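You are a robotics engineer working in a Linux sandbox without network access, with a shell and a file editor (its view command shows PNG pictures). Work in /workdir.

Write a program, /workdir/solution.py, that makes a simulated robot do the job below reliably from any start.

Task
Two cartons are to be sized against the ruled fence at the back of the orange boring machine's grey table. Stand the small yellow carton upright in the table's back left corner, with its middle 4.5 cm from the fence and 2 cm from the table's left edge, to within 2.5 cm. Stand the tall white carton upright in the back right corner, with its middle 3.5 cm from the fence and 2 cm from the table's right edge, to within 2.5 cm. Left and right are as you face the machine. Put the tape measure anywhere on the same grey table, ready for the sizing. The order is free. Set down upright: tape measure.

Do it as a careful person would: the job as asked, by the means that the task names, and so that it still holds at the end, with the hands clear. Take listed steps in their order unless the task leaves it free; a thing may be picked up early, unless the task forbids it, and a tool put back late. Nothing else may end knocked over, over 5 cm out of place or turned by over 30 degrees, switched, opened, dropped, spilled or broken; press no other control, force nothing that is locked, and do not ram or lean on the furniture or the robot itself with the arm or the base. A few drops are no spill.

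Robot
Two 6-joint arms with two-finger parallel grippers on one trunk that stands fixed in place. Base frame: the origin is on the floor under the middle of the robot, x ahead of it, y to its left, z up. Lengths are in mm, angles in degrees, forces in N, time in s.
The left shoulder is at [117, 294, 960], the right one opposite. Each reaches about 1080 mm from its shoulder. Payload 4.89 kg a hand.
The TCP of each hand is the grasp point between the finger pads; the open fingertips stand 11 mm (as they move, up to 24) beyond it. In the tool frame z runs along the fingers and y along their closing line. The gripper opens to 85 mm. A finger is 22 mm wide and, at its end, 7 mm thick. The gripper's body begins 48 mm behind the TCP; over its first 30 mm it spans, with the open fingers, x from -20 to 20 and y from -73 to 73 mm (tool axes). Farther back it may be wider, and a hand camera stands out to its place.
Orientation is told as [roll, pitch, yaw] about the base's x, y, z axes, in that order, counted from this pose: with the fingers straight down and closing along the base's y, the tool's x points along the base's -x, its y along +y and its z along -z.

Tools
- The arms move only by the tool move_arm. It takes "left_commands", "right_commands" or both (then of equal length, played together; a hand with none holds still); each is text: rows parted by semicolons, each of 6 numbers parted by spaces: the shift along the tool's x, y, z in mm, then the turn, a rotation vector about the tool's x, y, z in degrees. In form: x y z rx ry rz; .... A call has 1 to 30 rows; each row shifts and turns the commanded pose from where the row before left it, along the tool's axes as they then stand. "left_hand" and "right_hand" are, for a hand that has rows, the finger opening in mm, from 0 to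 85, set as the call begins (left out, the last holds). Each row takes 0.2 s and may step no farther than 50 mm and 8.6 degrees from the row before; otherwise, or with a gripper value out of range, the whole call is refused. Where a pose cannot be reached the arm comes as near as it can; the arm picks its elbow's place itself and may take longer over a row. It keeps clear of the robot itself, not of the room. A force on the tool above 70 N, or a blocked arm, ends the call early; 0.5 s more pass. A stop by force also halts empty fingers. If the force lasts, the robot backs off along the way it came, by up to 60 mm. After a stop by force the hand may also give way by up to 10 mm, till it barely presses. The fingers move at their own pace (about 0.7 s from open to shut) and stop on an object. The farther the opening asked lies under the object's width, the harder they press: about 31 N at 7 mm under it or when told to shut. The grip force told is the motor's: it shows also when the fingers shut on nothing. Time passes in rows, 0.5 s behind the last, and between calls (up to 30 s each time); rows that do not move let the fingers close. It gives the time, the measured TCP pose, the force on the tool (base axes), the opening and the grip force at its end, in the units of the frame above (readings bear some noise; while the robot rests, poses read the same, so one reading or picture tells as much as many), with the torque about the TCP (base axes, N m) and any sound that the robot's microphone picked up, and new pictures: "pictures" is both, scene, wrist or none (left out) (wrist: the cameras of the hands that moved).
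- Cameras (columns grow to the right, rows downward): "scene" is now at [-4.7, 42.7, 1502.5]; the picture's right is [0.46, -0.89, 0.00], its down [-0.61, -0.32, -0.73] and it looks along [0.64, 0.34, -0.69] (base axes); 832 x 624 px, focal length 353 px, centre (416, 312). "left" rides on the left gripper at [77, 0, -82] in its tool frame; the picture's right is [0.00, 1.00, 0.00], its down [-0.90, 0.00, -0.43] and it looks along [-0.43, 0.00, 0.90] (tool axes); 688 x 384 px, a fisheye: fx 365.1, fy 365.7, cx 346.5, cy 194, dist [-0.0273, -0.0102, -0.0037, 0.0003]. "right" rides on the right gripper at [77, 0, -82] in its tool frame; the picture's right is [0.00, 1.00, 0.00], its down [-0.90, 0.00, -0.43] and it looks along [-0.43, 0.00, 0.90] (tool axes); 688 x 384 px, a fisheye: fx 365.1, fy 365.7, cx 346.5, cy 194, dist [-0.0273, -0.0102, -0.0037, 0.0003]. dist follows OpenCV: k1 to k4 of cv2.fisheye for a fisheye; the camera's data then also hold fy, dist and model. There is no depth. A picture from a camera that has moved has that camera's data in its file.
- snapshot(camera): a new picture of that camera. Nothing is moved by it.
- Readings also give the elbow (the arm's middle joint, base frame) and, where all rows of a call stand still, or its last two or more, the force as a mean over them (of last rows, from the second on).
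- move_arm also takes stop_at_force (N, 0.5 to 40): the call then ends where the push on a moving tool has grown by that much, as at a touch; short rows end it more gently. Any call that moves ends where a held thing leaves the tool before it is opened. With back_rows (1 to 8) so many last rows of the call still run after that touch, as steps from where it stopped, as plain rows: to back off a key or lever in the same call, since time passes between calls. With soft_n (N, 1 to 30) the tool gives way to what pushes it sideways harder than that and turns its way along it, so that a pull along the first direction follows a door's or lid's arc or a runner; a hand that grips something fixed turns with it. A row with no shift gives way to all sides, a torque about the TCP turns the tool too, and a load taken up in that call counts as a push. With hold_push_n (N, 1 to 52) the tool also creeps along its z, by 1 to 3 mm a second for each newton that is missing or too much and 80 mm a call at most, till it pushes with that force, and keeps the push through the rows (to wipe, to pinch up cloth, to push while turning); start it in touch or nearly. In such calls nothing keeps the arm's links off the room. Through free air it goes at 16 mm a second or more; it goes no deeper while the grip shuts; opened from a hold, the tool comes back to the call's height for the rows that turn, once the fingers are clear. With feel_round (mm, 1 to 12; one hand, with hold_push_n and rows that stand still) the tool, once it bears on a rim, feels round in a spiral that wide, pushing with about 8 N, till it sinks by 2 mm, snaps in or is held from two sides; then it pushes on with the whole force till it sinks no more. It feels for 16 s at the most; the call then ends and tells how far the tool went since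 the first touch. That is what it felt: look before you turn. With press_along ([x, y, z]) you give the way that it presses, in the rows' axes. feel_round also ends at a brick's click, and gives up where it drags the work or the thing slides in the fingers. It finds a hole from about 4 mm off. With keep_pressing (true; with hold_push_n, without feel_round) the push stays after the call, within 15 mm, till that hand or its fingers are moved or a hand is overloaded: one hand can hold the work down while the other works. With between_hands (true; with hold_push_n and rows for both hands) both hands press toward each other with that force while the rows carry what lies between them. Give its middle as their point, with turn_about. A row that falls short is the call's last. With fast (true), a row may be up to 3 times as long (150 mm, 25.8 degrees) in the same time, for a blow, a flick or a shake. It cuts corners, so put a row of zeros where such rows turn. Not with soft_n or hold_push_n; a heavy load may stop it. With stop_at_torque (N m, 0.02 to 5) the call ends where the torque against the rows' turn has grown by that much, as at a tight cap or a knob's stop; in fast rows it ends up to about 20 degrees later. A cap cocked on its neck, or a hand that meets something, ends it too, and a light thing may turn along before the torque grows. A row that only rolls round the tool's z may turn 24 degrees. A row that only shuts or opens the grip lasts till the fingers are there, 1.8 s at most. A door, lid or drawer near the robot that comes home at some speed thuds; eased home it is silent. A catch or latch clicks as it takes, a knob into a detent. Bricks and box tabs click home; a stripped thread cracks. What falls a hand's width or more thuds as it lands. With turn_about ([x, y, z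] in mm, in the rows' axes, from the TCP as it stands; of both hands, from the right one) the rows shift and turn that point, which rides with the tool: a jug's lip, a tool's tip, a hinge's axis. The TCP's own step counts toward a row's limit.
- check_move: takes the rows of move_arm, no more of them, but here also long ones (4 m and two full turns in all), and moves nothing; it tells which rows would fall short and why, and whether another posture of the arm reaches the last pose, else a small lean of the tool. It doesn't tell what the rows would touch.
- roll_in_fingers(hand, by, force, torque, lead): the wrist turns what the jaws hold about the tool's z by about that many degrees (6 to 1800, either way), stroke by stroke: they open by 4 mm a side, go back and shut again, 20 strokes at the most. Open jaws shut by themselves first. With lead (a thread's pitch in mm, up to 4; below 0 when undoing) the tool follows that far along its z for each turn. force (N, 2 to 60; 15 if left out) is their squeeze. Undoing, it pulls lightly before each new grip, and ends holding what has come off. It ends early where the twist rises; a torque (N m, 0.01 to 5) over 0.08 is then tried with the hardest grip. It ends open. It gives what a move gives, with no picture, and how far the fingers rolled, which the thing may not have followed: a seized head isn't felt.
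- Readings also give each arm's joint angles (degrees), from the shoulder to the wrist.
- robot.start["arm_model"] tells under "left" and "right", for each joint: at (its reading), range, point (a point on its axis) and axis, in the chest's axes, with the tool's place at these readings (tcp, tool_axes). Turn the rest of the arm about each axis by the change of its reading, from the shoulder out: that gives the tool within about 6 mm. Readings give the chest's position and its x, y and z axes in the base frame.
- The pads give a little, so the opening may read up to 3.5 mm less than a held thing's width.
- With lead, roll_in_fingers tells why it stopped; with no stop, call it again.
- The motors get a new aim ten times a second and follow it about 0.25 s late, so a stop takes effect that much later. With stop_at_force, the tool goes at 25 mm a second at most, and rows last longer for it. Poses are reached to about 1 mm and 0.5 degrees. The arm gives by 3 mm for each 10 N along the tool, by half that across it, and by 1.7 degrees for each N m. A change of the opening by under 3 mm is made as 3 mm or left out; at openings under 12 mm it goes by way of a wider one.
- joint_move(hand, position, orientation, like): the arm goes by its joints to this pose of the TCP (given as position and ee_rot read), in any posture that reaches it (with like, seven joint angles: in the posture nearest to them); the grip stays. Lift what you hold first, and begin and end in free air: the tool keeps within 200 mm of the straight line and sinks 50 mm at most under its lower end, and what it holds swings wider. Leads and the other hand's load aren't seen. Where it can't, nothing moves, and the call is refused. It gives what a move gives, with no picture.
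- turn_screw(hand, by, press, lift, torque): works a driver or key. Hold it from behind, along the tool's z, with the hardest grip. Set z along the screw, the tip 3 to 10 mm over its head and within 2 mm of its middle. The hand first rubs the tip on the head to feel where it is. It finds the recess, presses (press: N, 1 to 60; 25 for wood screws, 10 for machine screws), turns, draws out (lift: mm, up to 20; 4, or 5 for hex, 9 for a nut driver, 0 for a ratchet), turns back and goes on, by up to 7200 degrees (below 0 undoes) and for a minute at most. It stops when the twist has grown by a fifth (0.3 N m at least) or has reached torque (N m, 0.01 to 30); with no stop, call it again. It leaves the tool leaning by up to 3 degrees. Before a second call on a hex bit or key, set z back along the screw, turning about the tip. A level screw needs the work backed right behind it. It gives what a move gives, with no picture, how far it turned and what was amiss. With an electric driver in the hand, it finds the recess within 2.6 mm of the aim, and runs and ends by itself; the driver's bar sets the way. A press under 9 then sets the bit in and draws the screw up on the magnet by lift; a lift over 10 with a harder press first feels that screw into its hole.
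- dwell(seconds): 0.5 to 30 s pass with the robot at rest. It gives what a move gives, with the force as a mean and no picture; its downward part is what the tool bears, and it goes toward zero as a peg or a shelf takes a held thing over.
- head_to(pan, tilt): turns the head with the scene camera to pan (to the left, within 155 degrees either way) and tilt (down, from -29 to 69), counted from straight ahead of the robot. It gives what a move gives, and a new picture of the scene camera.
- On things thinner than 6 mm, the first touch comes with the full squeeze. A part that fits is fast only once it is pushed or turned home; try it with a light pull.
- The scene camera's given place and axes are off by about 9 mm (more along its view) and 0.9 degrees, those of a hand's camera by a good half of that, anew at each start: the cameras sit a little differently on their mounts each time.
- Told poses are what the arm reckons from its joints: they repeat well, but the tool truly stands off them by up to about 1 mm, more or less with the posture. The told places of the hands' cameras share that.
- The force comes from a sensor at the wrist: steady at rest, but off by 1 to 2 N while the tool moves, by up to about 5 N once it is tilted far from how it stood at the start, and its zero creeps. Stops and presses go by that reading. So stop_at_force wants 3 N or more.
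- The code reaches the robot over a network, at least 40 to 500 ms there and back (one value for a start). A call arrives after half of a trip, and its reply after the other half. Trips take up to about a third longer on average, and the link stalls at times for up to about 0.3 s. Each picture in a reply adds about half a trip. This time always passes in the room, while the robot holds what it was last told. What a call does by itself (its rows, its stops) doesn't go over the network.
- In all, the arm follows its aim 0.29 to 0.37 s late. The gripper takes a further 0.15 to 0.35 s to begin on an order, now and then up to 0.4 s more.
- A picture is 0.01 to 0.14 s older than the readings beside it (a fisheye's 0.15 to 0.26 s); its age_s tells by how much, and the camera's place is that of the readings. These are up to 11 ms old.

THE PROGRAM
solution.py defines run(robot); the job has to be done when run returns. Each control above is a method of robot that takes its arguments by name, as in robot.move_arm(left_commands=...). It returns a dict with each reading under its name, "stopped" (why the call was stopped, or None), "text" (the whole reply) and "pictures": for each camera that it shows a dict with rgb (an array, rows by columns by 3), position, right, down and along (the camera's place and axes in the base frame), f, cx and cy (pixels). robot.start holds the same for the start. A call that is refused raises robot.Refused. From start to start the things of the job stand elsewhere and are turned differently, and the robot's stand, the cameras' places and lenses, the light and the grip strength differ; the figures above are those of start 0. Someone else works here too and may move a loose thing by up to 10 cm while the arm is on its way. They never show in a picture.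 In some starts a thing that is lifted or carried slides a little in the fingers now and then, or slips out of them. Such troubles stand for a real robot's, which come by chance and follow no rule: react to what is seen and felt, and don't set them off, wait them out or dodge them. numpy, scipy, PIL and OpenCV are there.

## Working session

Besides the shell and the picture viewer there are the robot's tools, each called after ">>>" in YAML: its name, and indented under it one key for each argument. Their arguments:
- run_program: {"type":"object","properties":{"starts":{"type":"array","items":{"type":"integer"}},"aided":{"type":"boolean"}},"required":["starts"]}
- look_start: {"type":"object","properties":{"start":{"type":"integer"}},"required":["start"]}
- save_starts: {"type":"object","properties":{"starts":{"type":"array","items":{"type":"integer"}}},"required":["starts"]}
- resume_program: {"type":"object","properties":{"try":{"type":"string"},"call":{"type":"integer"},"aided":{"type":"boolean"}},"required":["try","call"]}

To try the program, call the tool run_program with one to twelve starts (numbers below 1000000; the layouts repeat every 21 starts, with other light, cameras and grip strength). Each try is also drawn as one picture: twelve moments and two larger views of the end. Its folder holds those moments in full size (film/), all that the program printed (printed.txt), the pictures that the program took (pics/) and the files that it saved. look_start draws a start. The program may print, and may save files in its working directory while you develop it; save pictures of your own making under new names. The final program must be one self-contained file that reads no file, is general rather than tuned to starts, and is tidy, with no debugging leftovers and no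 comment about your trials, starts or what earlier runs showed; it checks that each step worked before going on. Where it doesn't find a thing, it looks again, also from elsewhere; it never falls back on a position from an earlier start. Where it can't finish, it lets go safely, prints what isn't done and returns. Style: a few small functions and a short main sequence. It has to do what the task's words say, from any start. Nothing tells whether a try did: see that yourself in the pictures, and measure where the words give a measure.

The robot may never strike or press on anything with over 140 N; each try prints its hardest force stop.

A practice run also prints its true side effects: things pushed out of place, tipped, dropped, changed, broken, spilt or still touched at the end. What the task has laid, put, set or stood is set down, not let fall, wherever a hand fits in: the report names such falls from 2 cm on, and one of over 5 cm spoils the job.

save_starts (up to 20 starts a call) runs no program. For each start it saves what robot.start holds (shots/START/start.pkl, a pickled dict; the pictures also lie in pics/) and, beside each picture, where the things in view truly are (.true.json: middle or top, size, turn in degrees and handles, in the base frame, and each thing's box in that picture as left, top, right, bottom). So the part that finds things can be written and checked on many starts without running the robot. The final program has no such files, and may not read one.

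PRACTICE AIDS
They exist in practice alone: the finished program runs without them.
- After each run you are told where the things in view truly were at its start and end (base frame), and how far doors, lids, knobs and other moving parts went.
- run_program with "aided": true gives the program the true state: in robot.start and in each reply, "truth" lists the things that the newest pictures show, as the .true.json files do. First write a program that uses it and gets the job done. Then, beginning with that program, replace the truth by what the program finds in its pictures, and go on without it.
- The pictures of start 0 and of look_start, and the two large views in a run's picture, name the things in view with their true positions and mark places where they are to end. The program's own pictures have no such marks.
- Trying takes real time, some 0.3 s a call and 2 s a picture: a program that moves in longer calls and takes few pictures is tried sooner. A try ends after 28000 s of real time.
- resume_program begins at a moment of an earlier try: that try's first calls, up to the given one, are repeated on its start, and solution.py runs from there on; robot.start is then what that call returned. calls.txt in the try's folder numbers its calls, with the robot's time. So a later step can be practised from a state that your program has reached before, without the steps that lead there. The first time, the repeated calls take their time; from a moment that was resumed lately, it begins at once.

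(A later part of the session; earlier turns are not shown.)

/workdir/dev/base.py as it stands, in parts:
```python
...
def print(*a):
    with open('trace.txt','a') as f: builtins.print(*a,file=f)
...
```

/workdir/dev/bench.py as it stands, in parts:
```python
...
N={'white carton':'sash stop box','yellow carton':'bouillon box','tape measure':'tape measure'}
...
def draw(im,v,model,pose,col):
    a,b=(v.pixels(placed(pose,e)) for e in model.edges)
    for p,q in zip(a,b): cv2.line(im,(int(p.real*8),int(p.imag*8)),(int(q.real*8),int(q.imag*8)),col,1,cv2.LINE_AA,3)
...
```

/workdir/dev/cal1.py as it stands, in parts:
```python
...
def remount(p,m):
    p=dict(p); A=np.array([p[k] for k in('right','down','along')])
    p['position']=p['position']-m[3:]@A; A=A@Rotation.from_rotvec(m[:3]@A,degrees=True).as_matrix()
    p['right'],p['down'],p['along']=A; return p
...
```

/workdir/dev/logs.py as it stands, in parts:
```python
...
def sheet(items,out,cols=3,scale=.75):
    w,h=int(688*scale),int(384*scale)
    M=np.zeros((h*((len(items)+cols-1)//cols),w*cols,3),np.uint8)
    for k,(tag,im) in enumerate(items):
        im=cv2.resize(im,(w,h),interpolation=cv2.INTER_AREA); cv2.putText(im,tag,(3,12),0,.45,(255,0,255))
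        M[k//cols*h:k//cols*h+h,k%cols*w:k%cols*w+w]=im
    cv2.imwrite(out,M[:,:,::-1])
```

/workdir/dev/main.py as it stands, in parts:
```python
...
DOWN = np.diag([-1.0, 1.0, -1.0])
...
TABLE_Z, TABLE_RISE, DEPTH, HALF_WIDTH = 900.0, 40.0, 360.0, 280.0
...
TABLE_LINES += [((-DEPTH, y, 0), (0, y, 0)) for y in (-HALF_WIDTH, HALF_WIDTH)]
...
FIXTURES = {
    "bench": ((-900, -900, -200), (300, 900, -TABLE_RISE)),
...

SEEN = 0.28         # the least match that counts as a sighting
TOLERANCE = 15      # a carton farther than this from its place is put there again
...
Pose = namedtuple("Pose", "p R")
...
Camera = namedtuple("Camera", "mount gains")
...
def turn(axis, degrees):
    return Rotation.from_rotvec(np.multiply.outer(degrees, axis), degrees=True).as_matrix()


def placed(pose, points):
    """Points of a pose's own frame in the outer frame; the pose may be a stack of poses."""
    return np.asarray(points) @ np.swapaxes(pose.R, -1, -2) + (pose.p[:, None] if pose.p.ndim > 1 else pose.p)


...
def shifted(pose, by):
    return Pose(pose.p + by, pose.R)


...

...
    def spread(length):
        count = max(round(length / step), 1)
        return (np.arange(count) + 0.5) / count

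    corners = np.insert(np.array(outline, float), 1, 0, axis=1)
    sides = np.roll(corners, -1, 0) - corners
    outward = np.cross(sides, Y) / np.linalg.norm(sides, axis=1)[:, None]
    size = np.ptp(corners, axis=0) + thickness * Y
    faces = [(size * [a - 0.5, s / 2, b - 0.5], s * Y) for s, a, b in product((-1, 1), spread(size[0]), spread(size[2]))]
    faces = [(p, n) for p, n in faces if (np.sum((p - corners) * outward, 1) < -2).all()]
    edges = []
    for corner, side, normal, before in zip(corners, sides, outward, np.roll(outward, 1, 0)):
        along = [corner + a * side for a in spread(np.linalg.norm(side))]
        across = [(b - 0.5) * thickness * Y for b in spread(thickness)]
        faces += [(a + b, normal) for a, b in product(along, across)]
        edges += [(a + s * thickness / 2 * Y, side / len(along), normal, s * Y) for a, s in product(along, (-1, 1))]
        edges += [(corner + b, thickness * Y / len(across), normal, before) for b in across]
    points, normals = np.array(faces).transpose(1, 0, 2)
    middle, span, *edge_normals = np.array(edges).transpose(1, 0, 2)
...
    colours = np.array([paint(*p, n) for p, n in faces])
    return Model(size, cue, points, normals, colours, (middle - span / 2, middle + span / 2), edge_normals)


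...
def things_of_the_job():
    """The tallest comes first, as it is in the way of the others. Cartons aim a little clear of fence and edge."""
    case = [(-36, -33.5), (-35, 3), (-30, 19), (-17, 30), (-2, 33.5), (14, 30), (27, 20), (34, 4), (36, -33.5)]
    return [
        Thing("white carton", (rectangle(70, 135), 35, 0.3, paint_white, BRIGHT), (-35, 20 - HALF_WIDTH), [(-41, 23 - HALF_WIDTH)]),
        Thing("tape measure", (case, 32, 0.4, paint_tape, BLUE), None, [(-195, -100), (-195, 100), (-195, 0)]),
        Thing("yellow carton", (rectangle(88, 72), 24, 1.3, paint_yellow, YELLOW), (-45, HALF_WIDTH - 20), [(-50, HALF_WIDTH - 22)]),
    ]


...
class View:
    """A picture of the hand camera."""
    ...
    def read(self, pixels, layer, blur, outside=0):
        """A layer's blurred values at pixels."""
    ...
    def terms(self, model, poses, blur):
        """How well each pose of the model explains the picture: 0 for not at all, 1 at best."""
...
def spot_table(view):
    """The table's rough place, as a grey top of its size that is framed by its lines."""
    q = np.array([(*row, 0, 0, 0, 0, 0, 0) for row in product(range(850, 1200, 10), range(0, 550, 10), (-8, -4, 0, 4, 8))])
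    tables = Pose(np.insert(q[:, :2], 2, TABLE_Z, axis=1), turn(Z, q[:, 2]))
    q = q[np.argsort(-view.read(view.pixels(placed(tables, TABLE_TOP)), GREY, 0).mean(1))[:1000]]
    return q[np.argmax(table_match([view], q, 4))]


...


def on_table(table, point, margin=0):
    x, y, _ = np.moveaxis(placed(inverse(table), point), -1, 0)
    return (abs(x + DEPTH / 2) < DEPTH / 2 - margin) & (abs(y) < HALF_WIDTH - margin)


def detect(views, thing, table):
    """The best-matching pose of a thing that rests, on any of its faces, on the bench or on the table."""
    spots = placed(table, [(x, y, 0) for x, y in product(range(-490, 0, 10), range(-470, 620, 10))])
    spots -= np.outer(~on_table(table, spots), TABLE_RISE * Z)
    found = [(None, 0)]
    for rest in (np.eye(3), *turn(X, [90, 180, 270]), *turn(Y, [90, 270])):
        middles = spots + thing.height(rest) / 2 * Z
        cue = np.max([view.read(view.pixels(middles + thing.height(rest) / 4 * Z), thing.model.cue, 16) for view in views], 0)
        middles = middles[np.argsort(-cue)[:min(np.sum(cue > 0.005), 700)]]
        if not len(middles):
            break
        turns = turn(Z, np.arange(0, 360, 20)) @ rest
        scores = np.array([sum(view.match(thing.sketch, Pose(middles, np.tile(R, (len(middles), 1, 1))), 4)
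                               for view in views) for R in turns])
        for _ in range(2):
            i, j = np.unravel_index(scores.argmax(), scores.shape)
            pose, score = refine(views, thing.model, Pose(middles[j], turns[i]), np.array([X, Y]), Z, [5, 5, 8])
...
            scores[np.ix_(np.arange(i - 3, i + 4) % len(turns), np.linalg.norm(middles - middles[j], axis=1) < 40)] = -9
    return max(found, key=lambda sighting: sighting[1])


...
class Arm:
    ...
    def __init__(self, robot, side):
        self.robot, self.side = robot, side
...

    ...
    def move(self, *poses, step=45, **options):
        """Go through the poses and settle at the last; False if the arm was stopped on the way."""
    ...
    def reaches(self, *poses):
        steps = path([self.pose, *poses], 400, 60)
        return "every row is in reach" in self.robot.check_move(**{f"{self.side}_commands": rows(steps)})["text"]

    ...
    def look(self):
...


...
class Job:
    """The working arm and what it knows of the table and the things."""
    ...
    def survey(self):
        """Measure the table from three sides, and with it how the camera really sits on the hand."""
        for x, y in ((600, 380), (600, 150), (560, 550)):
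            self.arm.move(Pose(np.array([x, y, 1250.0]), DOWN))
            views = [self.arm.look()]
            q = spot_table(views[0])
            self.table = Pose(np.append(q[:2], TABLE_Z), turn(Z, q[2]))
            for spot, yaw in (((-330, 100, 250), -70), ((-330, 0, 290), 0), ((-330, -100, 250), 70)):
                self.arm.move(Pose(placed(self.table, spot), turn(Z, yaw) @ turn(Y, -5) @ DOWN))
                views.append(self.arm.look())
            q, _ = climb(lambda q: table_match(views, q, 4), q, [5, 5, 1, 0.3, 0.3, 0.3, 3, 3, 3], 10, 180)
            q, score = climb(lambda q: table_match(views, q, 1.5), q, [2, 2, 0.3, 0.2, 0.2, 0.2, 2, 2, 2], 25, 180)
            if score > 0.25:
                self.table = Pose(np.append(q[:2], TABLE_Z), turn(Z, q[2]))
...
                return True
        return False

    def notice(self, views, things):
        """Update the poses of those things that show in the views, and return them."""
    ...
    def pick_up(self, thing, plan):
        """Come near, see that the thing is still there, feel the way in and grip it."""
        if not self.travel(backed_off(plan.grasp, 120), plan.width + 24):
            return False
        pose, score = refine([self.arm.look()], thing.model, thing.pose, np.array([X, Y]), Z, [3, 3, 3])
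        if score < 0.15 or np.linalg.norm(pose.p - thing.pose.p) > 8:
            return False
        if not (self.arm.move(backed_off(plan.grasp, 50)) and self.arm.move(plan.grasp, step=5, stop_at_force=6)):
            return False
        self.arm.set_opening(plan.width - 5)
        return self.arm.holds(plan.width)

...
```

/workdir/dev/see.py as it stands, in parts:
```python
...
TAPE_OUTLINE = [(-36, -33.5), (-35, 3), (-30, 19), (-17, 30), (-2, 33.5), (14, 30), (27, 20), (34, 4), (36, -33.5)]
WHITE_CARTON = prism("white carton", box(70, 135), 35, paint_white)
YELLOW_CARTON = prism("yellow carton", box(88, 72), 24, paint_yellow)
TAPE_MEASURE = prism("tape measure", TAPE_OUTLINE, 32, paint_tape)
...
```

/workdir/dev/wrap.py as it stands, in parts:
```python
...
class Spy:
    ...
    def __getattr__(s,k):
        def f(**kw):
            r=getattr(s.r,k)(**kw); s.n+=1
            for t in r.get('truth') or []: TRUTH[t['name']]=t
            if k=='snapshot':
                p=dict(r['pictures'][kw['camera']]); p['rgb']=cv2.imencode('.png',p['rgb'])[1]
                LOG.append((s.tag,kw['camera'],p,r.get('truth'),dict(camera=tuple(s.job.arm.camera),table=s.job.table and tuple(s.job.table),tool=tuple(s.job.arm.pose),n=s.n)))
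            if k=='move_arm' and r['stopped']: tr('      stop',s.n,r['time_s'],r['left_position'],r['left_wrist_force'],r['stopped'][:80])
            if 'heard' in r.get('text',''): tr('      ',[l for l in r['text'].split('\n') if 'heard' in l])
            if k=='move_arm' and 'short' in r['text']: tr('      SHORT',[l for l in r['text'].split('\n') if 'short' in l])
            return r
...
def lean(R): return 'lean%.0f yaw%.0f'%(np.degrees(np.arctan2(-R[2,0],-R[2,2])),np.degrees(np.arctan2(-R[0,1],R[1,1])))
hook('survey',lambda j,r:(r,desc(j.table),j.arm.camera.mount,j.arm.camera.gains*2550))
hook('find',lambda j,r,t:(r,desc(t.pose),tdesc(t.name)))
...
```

View /tmp/a.png

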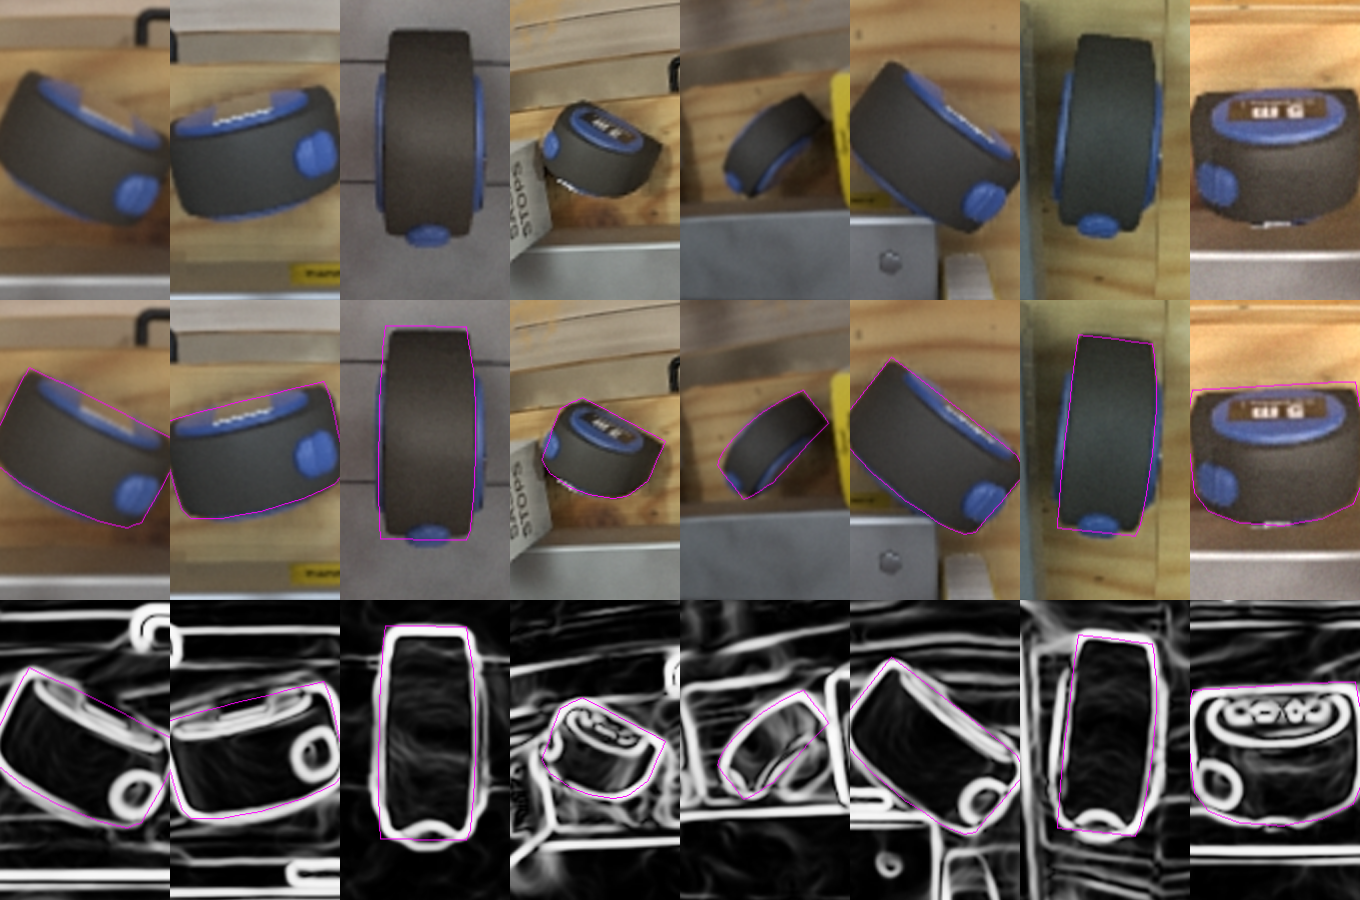

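```bash
cd /workdir/dev; python3 - <<'E'
s=open('main.py').read()
s=s.replace('''def prism(outline, thickness, paint, cue, step):
    """Sample the faces and edges of an (x, z) outline that is drawn out along y."""''','''def prism(outline, thickness, rounding, paint, cue, step):
    """Sample the faces and the slightly rounded edges of an (x, z) outline that is drawn out along y."""''')
s=s.replace('''    colours = np.array([paint(*p, n) for p, n in faces])
''','''    middle = middle - rounding * sum(edge_normals)
    colours = np.array([paint(*p, n) for p, n in faces])
''')
s=s.replace('135), 35, paint_white','135), 35, 0.3, paint_white').replace('(case, 32, paint_tape','(case, 32, 0.4, paint_tape').replace('72), 24, paint_yellow','72), 24, 1.3, paint_yellow')
s=s.replace('self.state, self.mount = robot.start, np.zeros(6)','self.state, self.camera = robot.start, Camera(np.zeros(6), np.full(3, 1 / 255))')
s=s.replace('''return View(self.robot.snapshot(camera=self.side)["pictures"][self.side]).remount(self.mount)''','''return View(self.robot.snapshot(camera=self.side)["pictures"][self.side], self.camera)''')
s=s.replace('''                self.table, self.arm.mount = Pose(np.append(q[:2], TABLE_Z), turn(Z, q[2])), q[3:]
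                self.notice([views[0].remount(q[3:])], self.things)''','''                self.table = Pose(np.append(q[:2], TABLE_Z), turn(Z, q[2]))
                self.arm.camera = Camera(q[3:], 0.45 / table_colour(views[2], self.table))
                self.notice([View(views[0].picture, self.arm.camera)], self.things)''')
s=s.replace('''    top = [(x, y, 0) for x, y in product(np.linspace(10 - DEPTH, -10, 5), np.linspace(10 - HALF_WIDTH, HALF_WIDTH - 10, 7))]
''','')
s=s.replace('placed(tables, top)','placed(tables, TABLE_TOP)')
s=s.replace('FIXTURES = {','TABLE_TOP = [(x, y, 0) for x, y in product(np.linspace(10 - DEPTH, -10, 6), np.linspace(10 - HALF_WIDTH, HALF_WIDTH - 10, 9))]\nFIXTURES = {')
s=s.replace('''def on_table(''','''def table_colour(view, table):
    pixels, rgb = view.pixels(placed(table, TABLE_TOP)), view.picture["rgb"]
    return np.median(rgb[np.int32(pixels.imag).clip(0, len(rgb) - 1), np.int32(pixels.real).clip(0, rgb.shape[1] - 1)], 0)


def on_table(''')
s=s.replace('found.append((pose, score + 0.01 * rest[2, 2]))','found.append((pose, score * (1 if rest[2, 2] > 0.5 else 0.87)))')
s=s.replace('SEEN = 0.45 ','SEEN = 0.28 ')
s=s.replace('if score < 0.25 or np.linalg','if score < 0.15 or np.linalg')
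open('main.py','w').write(s)
w=open('wrap.py').read()
w=w.replace('mount=s.job.arm.mount','camera=tuple(s.job.arm.camera)').replace('j.arm.mount)','j.arm.camera.mount,j.arm.camera.gains*2550)')
open('wrap.py','w').write(w)
E
export OMP_NUM_THREADS=1 OPENBLAS_NUM_THREADS=1; time python3 bench.py; cd ..; cat dev/main.py dev/wrap.py > solution.py
```

```text
white carton vis 55 ok 54 pcts [12. 28. 41. 52. 80.]
   false near [('_start0', 12, '0.35', '0.34')]
   false far  [('_start9', 33, '0.29'), ('_start5', 33, '0.28'), ('_start3', 22, '0.25'), ('_start8', 1, '0.24'), ('_start1', 22, '0.23'), ('start19', 1, '0.23'), ('_start9', 22, '0.22'), ('start13', 23, '0.21')]
   missed     [('start19', 1, '0.23', '0.16')]
tape measure vis 72 ok 72 pcts [23. 34. 41. 46. 61.]
   false near [('_start0', 2, '0.23', '0.16'), ('_start0', 23, '0.23', '0.09'), ('_start9', 22, '0.18', '0.08'), ('_start9', 2, '0.16', '0.13'), ('start13', 3, '0.16', '0.15'), ('start15', 6, '0.14', '0.17'), ('_start9', 33, '0.13', '0.12')]
   false far  [('start17', 3, '0.19'), ('_start4', 8, '0.16'), ('_start1', 2, '0.13'), ('_start2', 2, '0.11'), ('_start6', 2, '0.11'), ('start19', 8, '0.10'), ('_start9', 32, '0.08'), ('_start9', 12, '0.04')]
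   missed     []
yellow carton vis 63 ok 61 pcts [22. 29. 39. 50. 68.]
   false near [('start15', 6, '0.31', '0.31'), ('_start6', 13, '0.30', '0.23'), ('_start0', 3, '0.27', '0.23'), ('_start8', 1, '0.26', '0.04'), ('_start1', 33, '0.12', '0.09')]
   false far  [('start17', 7, '0.20'), ('_start1', 2, '0.18'), ('_start8', 22, '0.18'), ('_start0', 33, '0.18'), ('start19', 3, '0.18'), ('_start9', 2, '0.18'), ('_start6', 33, '0.17'), ('start19', 7, '0.17')]
   missed     [('_start8', 1, '0.26', '0.04'), ('start12', 7, '0.17', '0.12')]
real	2m9.733s
user	4m9.725s
sys	0m1.397s
```

>>> run_program:
  starts: [0]
  aided: true

```text
start 0: the program ran to its end; ended at 450 s after 203 calls; force stops 0; side effects: none; picture: runs/008_start0/film.png
truly, at the start (base frame, mm): bouillon box middle [623.0, 483.0, 896.0], turned 180.0 degrees; hinge borer table top [910.0, 250.0, 900.0], turned -90.0 degrees; sash stop box middle [617.0, 107.0, 927.0], turned 180.0 degrees; tape measure middle [633.0, 226.0, 893.0], turned -64.0 degrees
truly, at the end (base frame, mm): bouillon box middle [978.0, 507.0, 949.0], turned -180.0 degrees; hinge borer table top [910.0, 250.0, 900.0], turned -90.0 degrees; sash stop box middle [995.0, -7.0, 967.0], turned 180.0 degrees; tape measure middle [842.0, 150.0, 933.0], turned 179.0 degrees; cherry cleat middle [675.0, -410.0, 907.0], turned -86.0 degrees; maple cleat middle [675.0, -410.0, 888.0], turned -88.0 degrees; oak cleat middle [675.0, -410.0, 869.0], turned -90.0 degrees
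truly, parts that move: hinge borer power switch turns from 0 (shut) to 50 (open) degrees: -0 at the start, -0 to -0 on the way, -0 at the end; hinge borer quill slides from 0 (shut) to 92 (open) mm: -0 at the start, -0 to -0 on the way, -0 at the end; hinge borer bit turns from 0 (shut) to 360 (open) degrees: 0 at the start, 0 to 0 on the way, 0 at the end; hinge borer lever turns from 0 (shut) to 65 (open) degrees: -0 at the start, -0 to -0 on the way, -0 at the end; hinge borer left fence stop slides from 0 (shut) to 140 (open) mm: 55 at the start, 55 to 55 on the way, 55 at the end; hinge borer right fence stop slides from 0 (shut) to 140 (open) mm: 55 at the start, 55 to 55 on the way, 55 at the end; drill press power switch turns from 0 (shut) to 50 (open) degrees: -0 at the start, -0 to -0 on the way, -0 at the end; butt hinges drawer slides from 0 (shut) to 360 (open) mm: 0 at the start, 0 to 0 on the way, 0 at the end
The white carton stands in its place.
The tape measure stands in its place.
Not done: the yellow carton.
```

```bash
cd /workdir; cat runs/008_start0/trace.txt
```

```text
      detect white carton 0.59 [618. 105. 928.] up[0. 0. 1.] yaw178
      detect tape measure 0.41 [635. 224. 894.] up[0. 0. 1.] yaw114
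      detect yellow carton 0.60 [623. 484. 896.] up[0. 0. 1.] yaw-179
survey                 #1-9 14s cpu3.8 True [1036.  250.  900.] up[0. 0. 1.] yaw-0 [ 0.1 -0.3  0.1  0.4  3.1 -3. ] [11.8 11.9 12.1]
      detect white carton 0.43 [617. 108. 928.] up[0. 0. 1.] yaw180
      detect tape measure 0.50 [634. 228. 894.] up[0. 0. 1.] yaw-63
      detect yellow carton 0.29 [623. 488. 896.] up[0. 0. 1.] yaw-177
white find             #9-13 23s cpu5.2 True [617. 108. 928.] up[0. 0. 1.] yaw180 TRUE [617. 107. 927.] y180.0 t0
white plan             #13-19 23s cpu0.7 35.0 [ 0.  0. 54.] lean50 yaw-0 via [745. 107. 988.] to [994.  -7. 968.] up[0. 0. 1.] yaw180 lean50 yaw-0
white pick_up          #19-24 40s cpu0.2 True 36.5 28.8 TRUE [617. 107. 928.] y180.0 t1
white held_pose        #27-28 48s cpu0.2 same [949.  -5. 987.] up[0. 0. 1.] yaw180 TRUE [951.  -6. 986.] y180.0 t0
white carry            #24-31 53s cpu0.2 36.5 TRUE [995.  -7. 985.] y180.0 t0
      stop 32 54.7 [992.7, -6.4, 1022.6] [-0.1, 2.1, -0.6] stopped in row 7 (left hand): the force on the tool changed by as much as was as
white set_down         #31-32 55s cpu0.0 TRUE [994.  -7. 968.] y180.0 t0
      detect white carton 0.20 [995.  -6. 968.] up[0. 0. 1.] yaw-0
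      detect tape measure 0.04 [ 802. -169.  894.] up[ 0.  0. -1.] yaw79
      detect yellow carton 0.04 [ 807. -159.  896.] up[ 0.  0. -1.] yaw-102
      detect white carton 0.09 [552. 191. 895.] up[-1.  0.  0.] yaw89
      detect tape measure 0.40 [633. 226. 894.] up[0. 0. 1.] yaw-63
      detect yellow carton 0.49 [623. 486. 896.] up[0. 0. 1.] yaw-179
      detect white carton 0.07 [553. 462. 895.] up[ 1.  0. -0.] yaw-91
      detect tape measure 0.52 [633. 223. 894.] up[0. 0. 1.] yaw116
      detect yellow carton 0.57 [623. 482. 896.] up[0. 0. 1.] yaw180
      detect white carton 0.08 [552.  67. 895.] up[-1.  0.  0.] yaw90
      detect tape measure 0.57 [634. 229. 894.] up[0. 0. 1.] yaw-64
      detect yellow carton 0.26 [626. 490. 896.] up[0. 0. 1.] yaw179
      detect white carton 0.07 [708. 462. 918.] up[0. 1. 0.] yaw-0
      detect tape measure 0.10 [860. 840. 894.] up[ 0.  0. -1.] yaw-90
      detect yellow carton 0.11 [705. 487. 912.] up[0. 1. 0.] yaw-91
      detect white carton 0.25 [996. -12. 968.] up[0. 0. 1.] yaw177
      detect tape measure 0.11 [925. 814. 876.] up[0. 1. 0.] yaw-61
      detect yellow carton 0.05 [726. 191. 912.] up[0. 1. 0.] yaw-54
      detect white carton 0.35 [1000.   -5.  968.] up[0. 0. 1.] yaw1
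      detect tape measure 0.03 [ 638. -209.  876.] up[0. 1. 0.] yaw-156
      detect yellow carton 0.04 [708. 389. 904.] up[-1.  0.  0.] yaw180
      detect white carton 0.21 [995.  -6. 968.] up[0. 0. 1.] yaw-1
      detect tape measure 0.04 [ 778. -165.  894.] up[0. 0. 1.] yaw-77
      detect yellow carton 0.03 [ 779. -149.  896.] up[0. 0. 1.] yaw103
white find             #34-66 130s cpu33.6 False None TRUE [995.  -7. 967.] y180.0 t0
      detect white carton 0.08 [545. 550. 878.] up[0. 1. 0.] yaw-179
      detect tape measure 0.39 [634. 226. 894.] up[0. 0. 1.] yaw-63
      detect yellow carton 0.47 [624. 487. 896.] up[0. 0. 1.] yaw-180
tape find              #66-70 138s cpu5.0 True [634. 226. 894.] up[0. 0. 1.] yaw-63 TRUE [633. 226. 893.] y-64.0 t1
tape plan              #70-71 138s cpu1.3 32.0 [ 0.  0. 18.] lean10 yaw117 via [745. 226. 954.] to [840. 151. 934.] up[0. 0. 1.] yaw180 lean10 yaw-0
tape pick_up           #71-76 157s cpu0.2 True 31.9 18.0 TRUE [633. 226. 893.] y-64.0 t0
tape held_pose         #79-80 164s cpu0.2 same [796. 151. 954.] up[ 0. -0.  1.] yaw-180 TRUE [797. 150. 953.] y180.0 t1
tape carry             #76-83 169s cpu0.2 31.9 TRUE [841. 150. 951.] y179.0 t1
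      stop 84 171.3 [840.6, 150.6, 952.1] [0.3, 0.6, -2.6] stopped in row 7 (left hand): the force on the tool changed by as much as was as
tape set_down          #83-84 171s cpu0.0 TRUE [841. 150. 934.] y179.0 t0
      detect white carton 0.22 [997. -13. 968.] up[0. 0. 1.] yaw-11
      detect tape measure 0.48 [842. 151. 934.] up[0. 0. 1.] yaw180
      detect yellow carton 0.10 [686. 407. 936.] up[ 0.  0. -1.] yaw-87
tape find              #86-90 179s cpu4.8 True [842. 151. 934.] up[0. 0. 1.] yaw180 TRUE [842. 150. 933.] y179.0 t1
      detect white carton 0.07 [545. 426. 895.] up[-1.  0.  0.] yaw89
      detect tape measure 0.11 [841. 141. 916.] up[0. 1. 0.] yaw127
      detect yellow carton 0.50 [623. 483. 896.] up[0. 0. 1.] yaw-180
yellow find            #90-94 189s cpu5.8 True [623. 483. 896.] up[0. 0. 1.] yaw-180 TRUE [623. 483. 896.] y180.0 t0
yellow plan            #94-99 189s cpu0.2 24.0 [ 0.  0. 18.] lean20 yaw0 via [746. 471. 956.] to [986. 508. 936.] up[0. 0. 1.] yaw180 lean20 yaw-0
yellow pick_up         #99-104 206s cpu0.2 True 23.5 17.3 TRUE [623. 483. 896.] y180.0 t0
yellow held_pose       #107-108 213s cpu0.2 SLID [944. 508. 933.] up[0.4 0.  0.9] yaw180 TRUE [943. 508. 955.] y180.0 t0
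yellow carry           #104-111 218s cpu0.2 23.5 TRUE [975. 507. 973.] y180.0 t25
      stop 112 220.5 [966.8, 507.7, 968.1] [0.8, 1.9, -0.5] stopped in row 8 (left hand): the force on the tool changed by as much as was as
yellow set_down        #111-112 220s cpu0.0 TRUE [975. 507. 951.] y180.0 t24
      detect white carton 0.04 [862. 229. 968.] up[0. 0. 1.] yaw-59
      detect tape measure 0.15 [840. 150. 934.] up[0. 0. 1.] yaw-180
      detect yellow carton 0.11 [997. 508. 936.] up[0. 0. 1.] yaw20
      detect white carton 0.06 [547. 182. 895.] up[-1.  0.  0.] yaw85
      detect tape measure 0.19 [841. 151. 934.] up[0. 0. 1.] yaw-0
      detect yellow carton 0.11 [710. 460. 912.] up[0. 1. 0.] yaw90
      detect white carton 0.07 [536. 499. 928.] up[0. 0. 1.] yaw89
      detect tape measure 0.39 [841. 148. 934.] up[0. 0. 1.] yaw176
      detect yellow carton 0.11 [708. 483. 912.] up[0. 1. 0.] yaw88
      detect white carton 0.09 [552.  66. 895.] up[-1.  0.  0.] yaw90
      detect tape measure 0.17 [841. 152. 934.] up[0. 0. 1.] yaw1
      detect yellow carton 0.10 [684. 382. 936.] up[ 0.  0. -1.] yaw-86
      detect white carton 0.07 [708. 463. 918.] up[0. 1. 0.] yaw-1
      detect tape measure 0.15 [840. 150. 934.] up[0. 0. 1.] yaw174
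      detect yellow carton 0.16 [1013.  497.  936.] up[0. 0. 1.] yaw177
      detect white carton 0.24 [996. -10. 968.] up[0. 0. 1.] yaw176
      detect tape measure 0.74 [841. 150. 934.] up[0. 0. 1.] yaw179
      detect yellow carton 0.17 [1019.  512.  936.] up[0. 0. 1.] yaw-180
      detect white carton 0.34 [1000.   -5.  968.] up[0. 0. 1.] yaw-180
      detect tape measure 0.61 [842. 152. 934.] up[0. 0. 1.] yaw-178
      detect yellow carton 0.17 [998. 531. 936.] up[0. 0. 1.] yaw-165
yellow find            #114-142 290s cpu33.0 False None TRUE [978. 507. 949.] y-180.0 t20
      detect white carton 0.19 [994.  -6. 968.] up[0. 0. 1.] yaw180
      detect tape measure 0.25 [841. 153. 934.] up[0. 0. 1.] yaw178
      detect yellow carton 0.05 [1004.  495.  912.] up[0. 1. 0.] yaw-127
      detect white carton 0.08 [551. 183. 895.] up[-1.  0.  0.] yaw89
      detect tape measure 0.19 [845. 150. 934.] up[0. 0. 1.] yaw179
      detect yellow carton 0.11 [709. 461. 912.] up[0. 1. 0.] yaw90
      detect white carton 0.08 [552. 459. 895.] up[-1.  0.  0.] yaw90
      detect tape measure 0.40 [840. 149. 934.] up[0. 0. 1.] yaw177
      detect yellow carton 0.10 [708. 483. 912.] up[0. 1. 0.] yaw90
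      detect white carton 0.07 [550.  67. 895.] up[-1.  0.  0.] yaw89
      detect tape measure 0.19 [844. 152. 934.] up[0. 0. 1.] yaw3
      detect yellow carton 0.10 [683. 383. 936.] up[ 0.  0. -1.] yaw-87
      detect white carton 0.06 [692. 465. 935.] up[ 1.  0. -0.] yaw-89
      detect tape measure 0.15 [841. 149. 934.] up[0. 0. 1.] yaw175
      detect yellow carton 0.15 [1010.  498.  936.] up[0. 0. 1.] yaw177
      detect white carton 0.24 [996. -10. 968.] up[0. 0. 1.] yaw177
      detect tape measure 0.72 [841. 150. 934.] up[0. 0. 1.] yaw179
      detect yellow carton 0.17 [1016.  512.  936.] up[0. 0. 1.] yaw-179
      detect white carton 0.33 [999.  -5. 968.] up[0. 0. 1.] yaw-180
      detect tape measure 0.60 [842. 152. 934.] up[0. 0. 1.] yaw-179
      detect yellow carton 0.16 [997. 531. 936.] up[0. 0. 1.] yaw-165
      detect white carton 0.19 [996.  -6. 968.] up[0. 0. 1.] yaw179
      detect tape measure 0.25 [842. 153. 934.] up[0. 0. 1.] yaw178
      detect yellow carton 0.05 [1023.  514.  936.] up[0. 0. 1.] yaw117
white find             #142-174 370s cpu38.7 False None TRUE [995.  -7. 967.] y180.0 t0
      detect white carton 0.24 [996. -13. 968.] up[0. 0. 1.] yaw-10
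      detect tape measure 0.48 [842. 151. 934.] up[0. 0. 1.] yaw180
      detect yellow carton 0.22 [999. 533. 936.] up[0. 0. 1.] yaw-161
tape find              #174-178 379s cpu4.8 True [842. 151. 934.] up[0. 0. 1.] yaw180 TRUE [842. 150. 933.] y179.0 t1
      detect white carton 0.07 [546. 184. 895.] up[-1.  0.  0.] yaw84
      detect tape measure 0.19 [843. 151. 934.] up[0. 0. 1.] yaw-1
      detect yellow carton 0.11 [709. 462. 912.] up[0. 1. 0.] yaw90
      detect white carton 0.09 [537. 448. 928.] up[0. 0. 1.] yaw90
      detect tape measure 0.40 [840. 149. 934.] up[0. 0. 1.] yaw176
      detect yellow carton 0.11 [710. 484. 912.] up[0. 1. 0.] yaw91
      detect white carton 0.06 [552.  84. 895.] up[-1.  0.  0.] yaw89
      detect tape measure 0.18 [843. 152. 934.] up[0. 0. 1.] yaw1
      detect yellow carton 0.10 [684. 384. 936.] up[ 0.  0. -1.] yaw-86
      detect white carton 0.06 [708. 463. 918.] up[0. 1. 0.] yaw-1
      detect tape measure 0.15 [841. 149. 934.] up[0. 0. 1.] yaw173
      detect yellow carton 0.16 [1010.  497.  936.] up[0. 0. 1.] yaw176
      detect white carton 0.24 [997. -13. 968.] up[0. 0. 1.] yaw176
      detect tape measure 0.74 [841. 150. 934.] up[0. 0. 1.] yaw179
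      detect yellow carton 0.19 [1013.  512.  936.] up[0. 0. 1.] yaw-180
      detect white carton 0.34 [999.  -5. 968.] up[0. 0. 1.] yaw1
      detect tape measure 0.62 [842. 152. 934.] up[0. 0. 1.] yaw-179
      detect yellow carton 0.16 [1004.  533.  936.] up[0. 0. 1.] yaw-161
yellow find            #178-202 441s cpu30.8 False None TRUE [978. 507. 949.] y-180.0 t20
```

View /workdir/runs/008_start0/film.png

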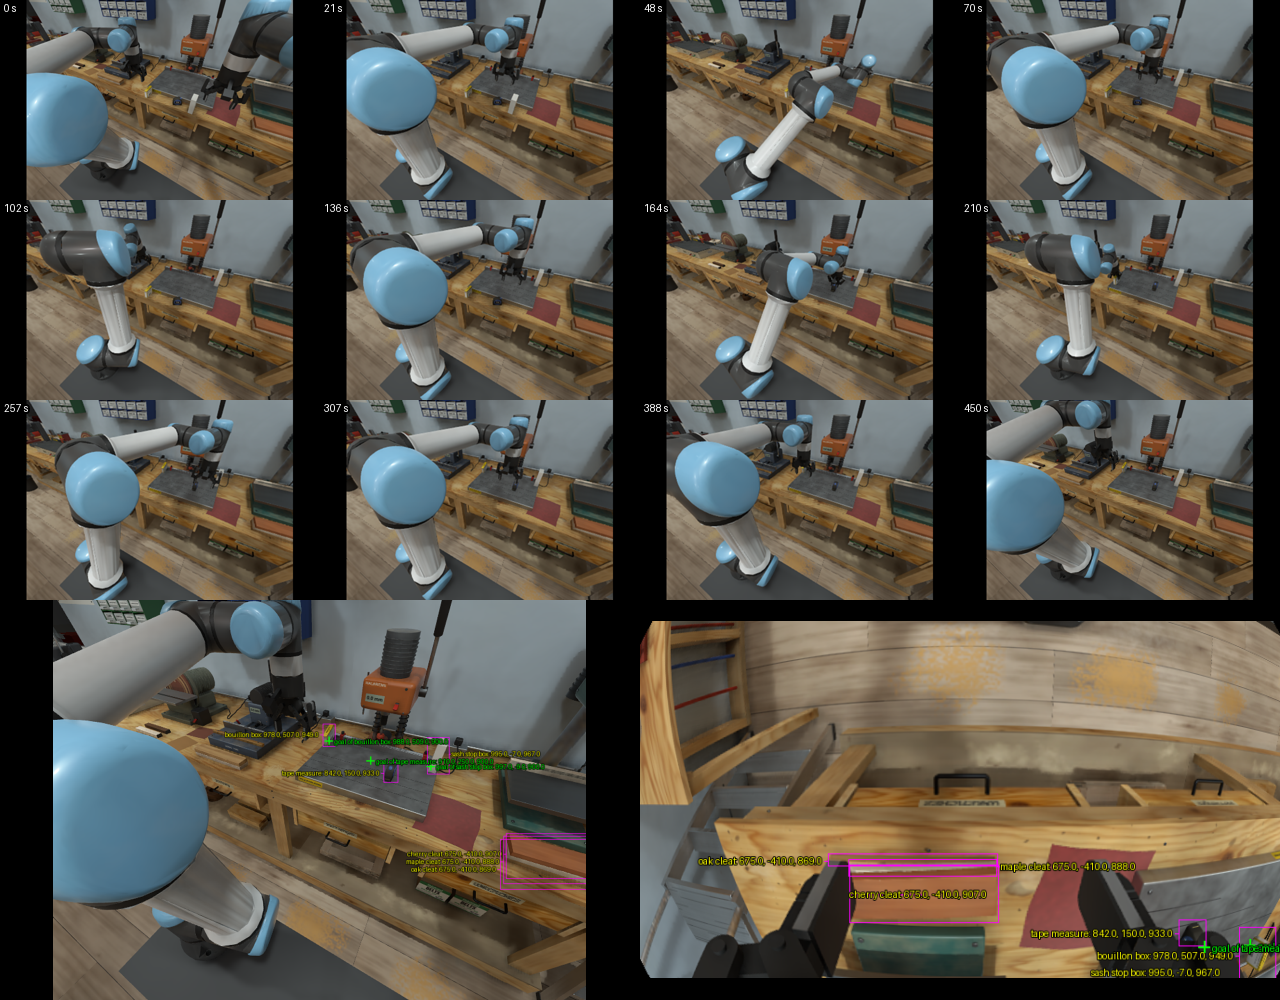

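```bash
cd /workdir/dev; cat > lv.py <<'E'
from bench import *
# usage: lv.py run idx...
L=read('../runs/'+sys.argv[1])
if len(sys.argv)==2: print([(i,l[0],l[4]['n']) for i,l in enumerate(L)]); sys.exit()
items=[]
for i in map(int,sys.argv[2:]):
    l=L[i]; im=l[2]['rgb'].copy(); v=View(l[2],Camera(*l[4]['camera'])); txt=''
    for tt in l[3] or []:
        for t in things:
            if N[t.name]==tt['name'] and l[0].startswith(t.name.split()[0]):
                q=Pose(np.array(tt['centre'],float),turn(Z,tt['yaw'])); draw(im,v,t.model,q,(0,255,0)); txt=str(np.round(100*np.ravel(v.terms(t.model,Pose(q.p[None],q.R[None]),0))))
    items.append(('%d %s %s'%(i,l[0],txt),im))
sheet(items,'/tmp/a.png',2,1)
E
python3 lv.py 008_start0
```

```text
[(0, 'survey', 3), (1, 'survey', 5), (2, 'survey', 7), (3, 'survey', 9), (4, 'white find', 11), (5, 'white find', 13), (6, 'white pick_up', 21), (7, 'white held_pose', 28), (8, 'white find', 36), (9, 'white find', 38), (10, 'white find', 40), (11, 'white find', 42), (12, 'white find', 44), (13, 'white find', 46), (14, 'white find', 48), (15, 'white find', 50), (16, 'white find', 52), (17, 'white find', 54), (18, 'white find', 56), (19, 'white find', 58), (20, 'white find', 60), (21, 'white find', 62), (22, 'white find', 64), (23, 'white find', 66), (24, 'tape find', 68), (25, 'tape find', 70), (26, 'tape pick_up', 73), (27, 'tape held_pose', 80), (28, 'tape find', 88), (29, 'tape find', 90), (30, 'yellow find', 92), (31, 'yellow find', 94), (32, 'yellow pick_up', 101), (33, 'yellow held_pose', 108), (34, 'yellow find', 116), (35, 'yellow find', 118), (36, 'yellow find', 120), (37, 'yellow find', 122), (38, 'yellow find', 124), (39, 'yellow find', 126), (40, 'yellow find', 128), (41, 'yellow find', 130), (42, 'yellow find', 132), (43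, 'yellow find', 134), (44, 'yellow find', 136), (45, 'yellow find', 138), (46, 'yellow find', 140), (47, 'yellow find', 142), (48, 'white find', 144), (49, 'white find', 146), (50, 'white find', 148), (51, 'white find', 150), (52, 'white find', 152), (53, 'white find', 154), (54, 'white find', 156), (55, 'white find', 158), (56, 'white find', 160), (57, 'white find', 162), (58, 'white find', 164), (59, 'white find', 166), (60, 'white find', 168), (61, 'white find', 170), (62, 'white find', 172), (63, 'white find', 174), (64, 'tape find', 176), (65, 'tape find', 178), (66, 'yellow find', 180), (67, 'yellow find', 182), (68, 'yellow find', 184), (69, 'yellow find', 186), (70, 'yellow find', 188), (71, 'yellow find', 190), (72, 'yellow find', 192), (73, 'yellow find', 194), (74, 'yellow find', 196), (75, 'yellow find', 198), (76, 'yellow find', 200), (77, 'yellow find', 202)]
```

```bash
cd /workdir/dev; python3 lv.py 008_start0 4 5 8 9 7 33 27 32 34 35
```

```text
(no output)
```

View /tmp/a.png

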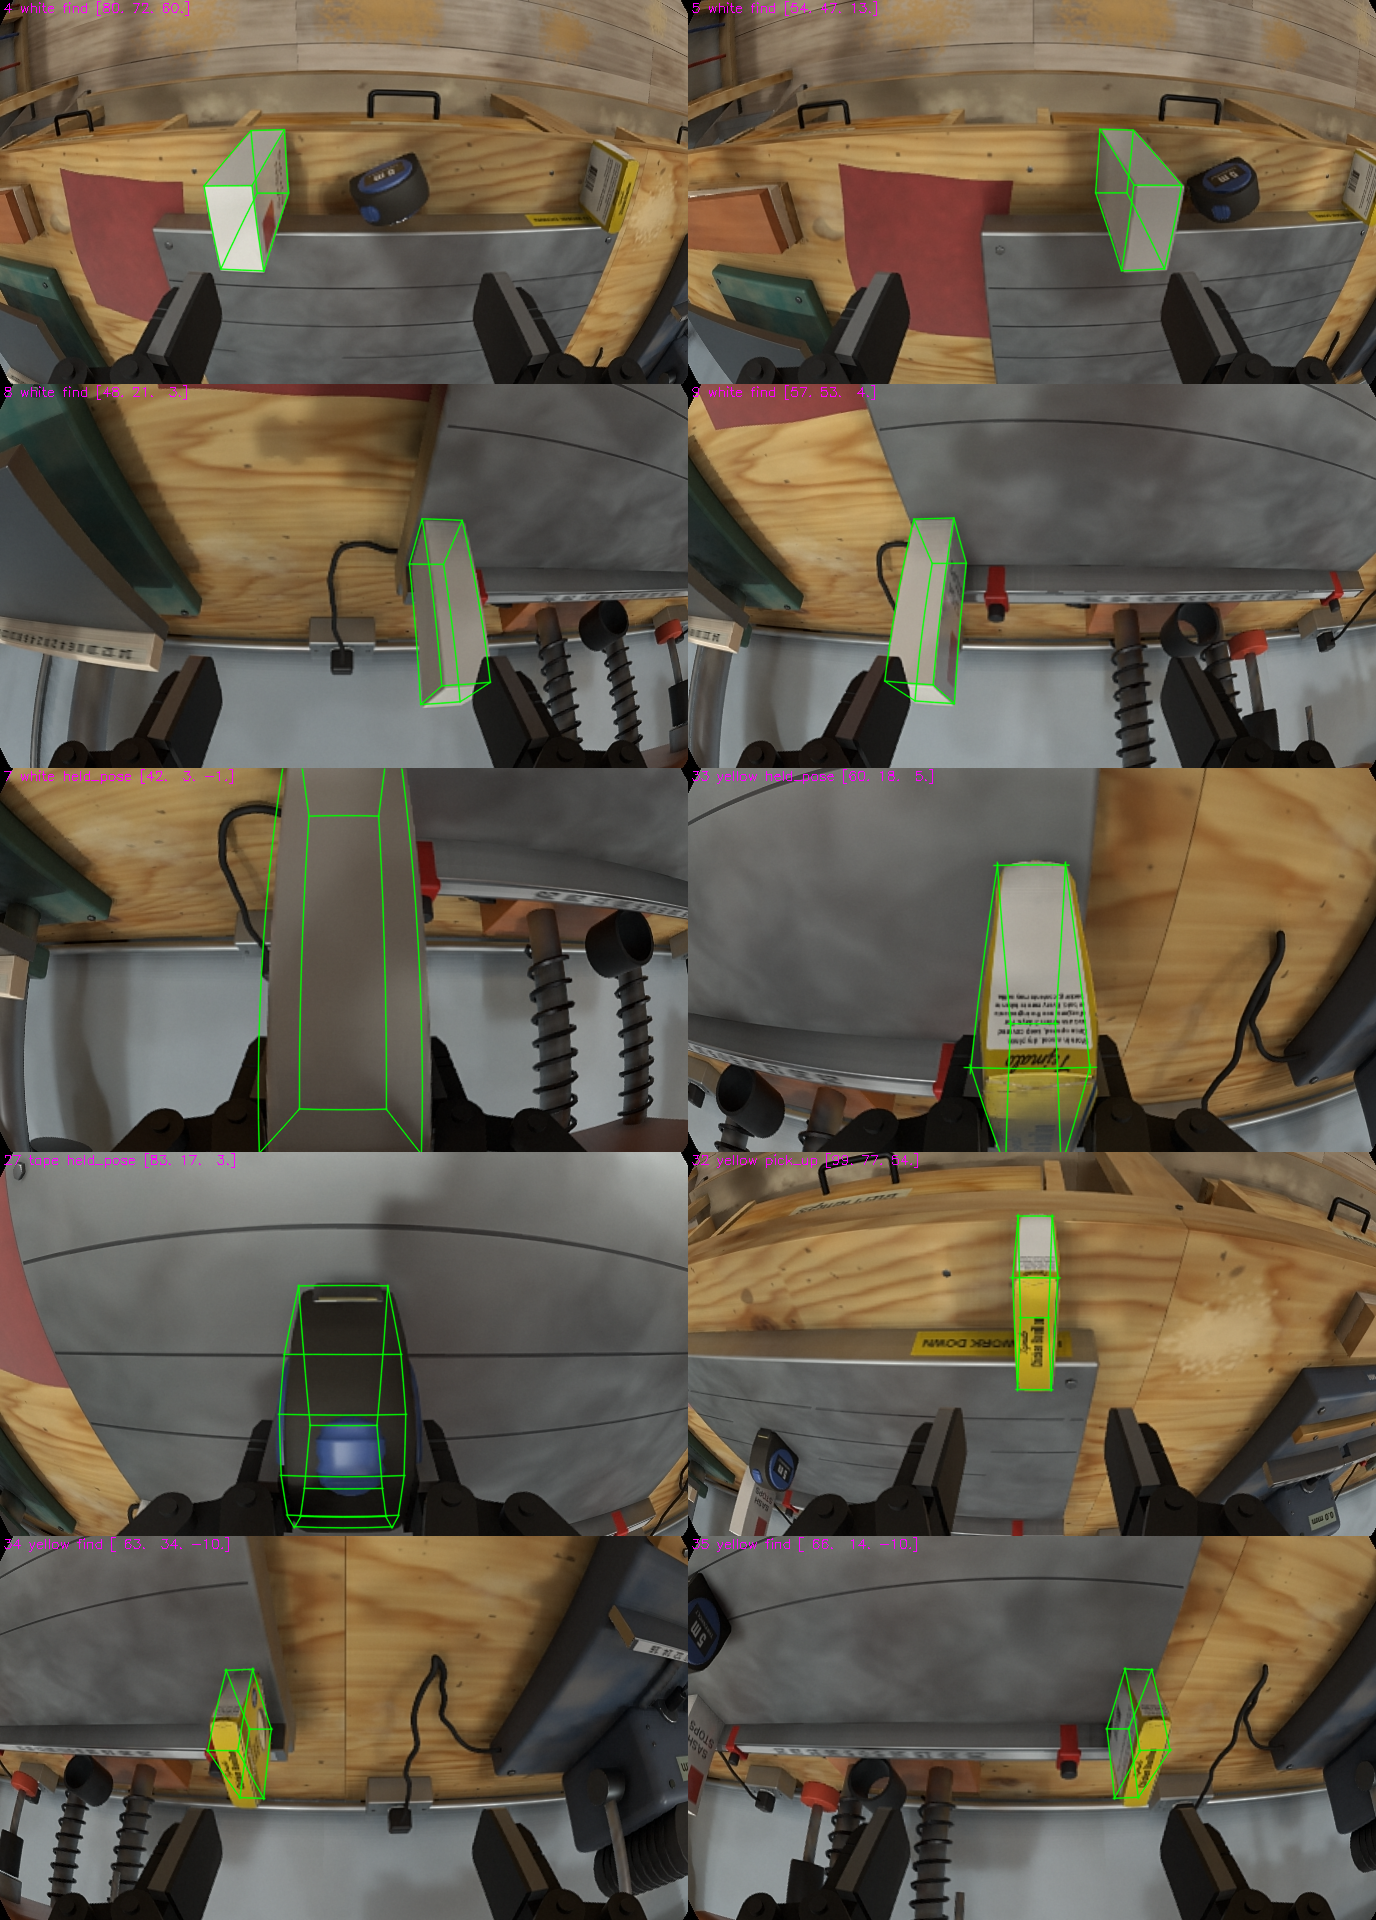

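```bash
cd /workdir; sed -n 30,38p runs/008_start0/calls.txt | cut -c1-150; cat > dev/viewtest.py <<'E'

import pickle
def run(robot):
    job=Job(robot); job.table=Pose(np.array([1036.,250,900]),np.eye(3)); job.arm.camera=Camera(np.array([.1,-.3,.1,.4,3.1,-3]),np.array([11.8,11.9,12.1])/2550)
    LOG=[]
    for lean,x,z in ((10,800,1150),(20,850,1150),(25,880,1130),(25,880,1190),(10,780,1230)):
        for y in (-80,0,80,160,240):
            p=Pose(np.array([x,y,z],float),turn(Y,-lean)@DOWN)
            if y>100 and x>820: p=shifted(p,(820-x)*X)
            ok=job.arm.reaches(p); far=job.arm.reaches(shifted(p,[50,50,0]))
            job.arm.move(p); r=robot.snapshot(camera='left'); pic=dict(r['pictures']['left']); pic['rgb']=cv2.imencode('.png',pic['rgb'])[1]
            LOG.append(('white %d %d %d %d %s %s'%(lean,p.p[0],y,z,ok,far),'left',pic,r['truth'],dict(camera=tuple(job.arm.camera),n=0)))
        job.arm.move(Pose(np.array([780.,0,1200]),DOWN))
    pickle.dump(LOG,open('log.pkl','wb'))
E
cat dev/main.py dev/viewtest.py > solution.py
```

```text
30 49.8 s check_move
31 52.6 s move_arm
32 54.7 s move_arm
33 56.5 s move_arm
34 58.7 s move_arm
35 61.3 s move_arm
36 61.4 s snapshot
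37 63.4 s move_arm
38 63.6 s snapshot
```

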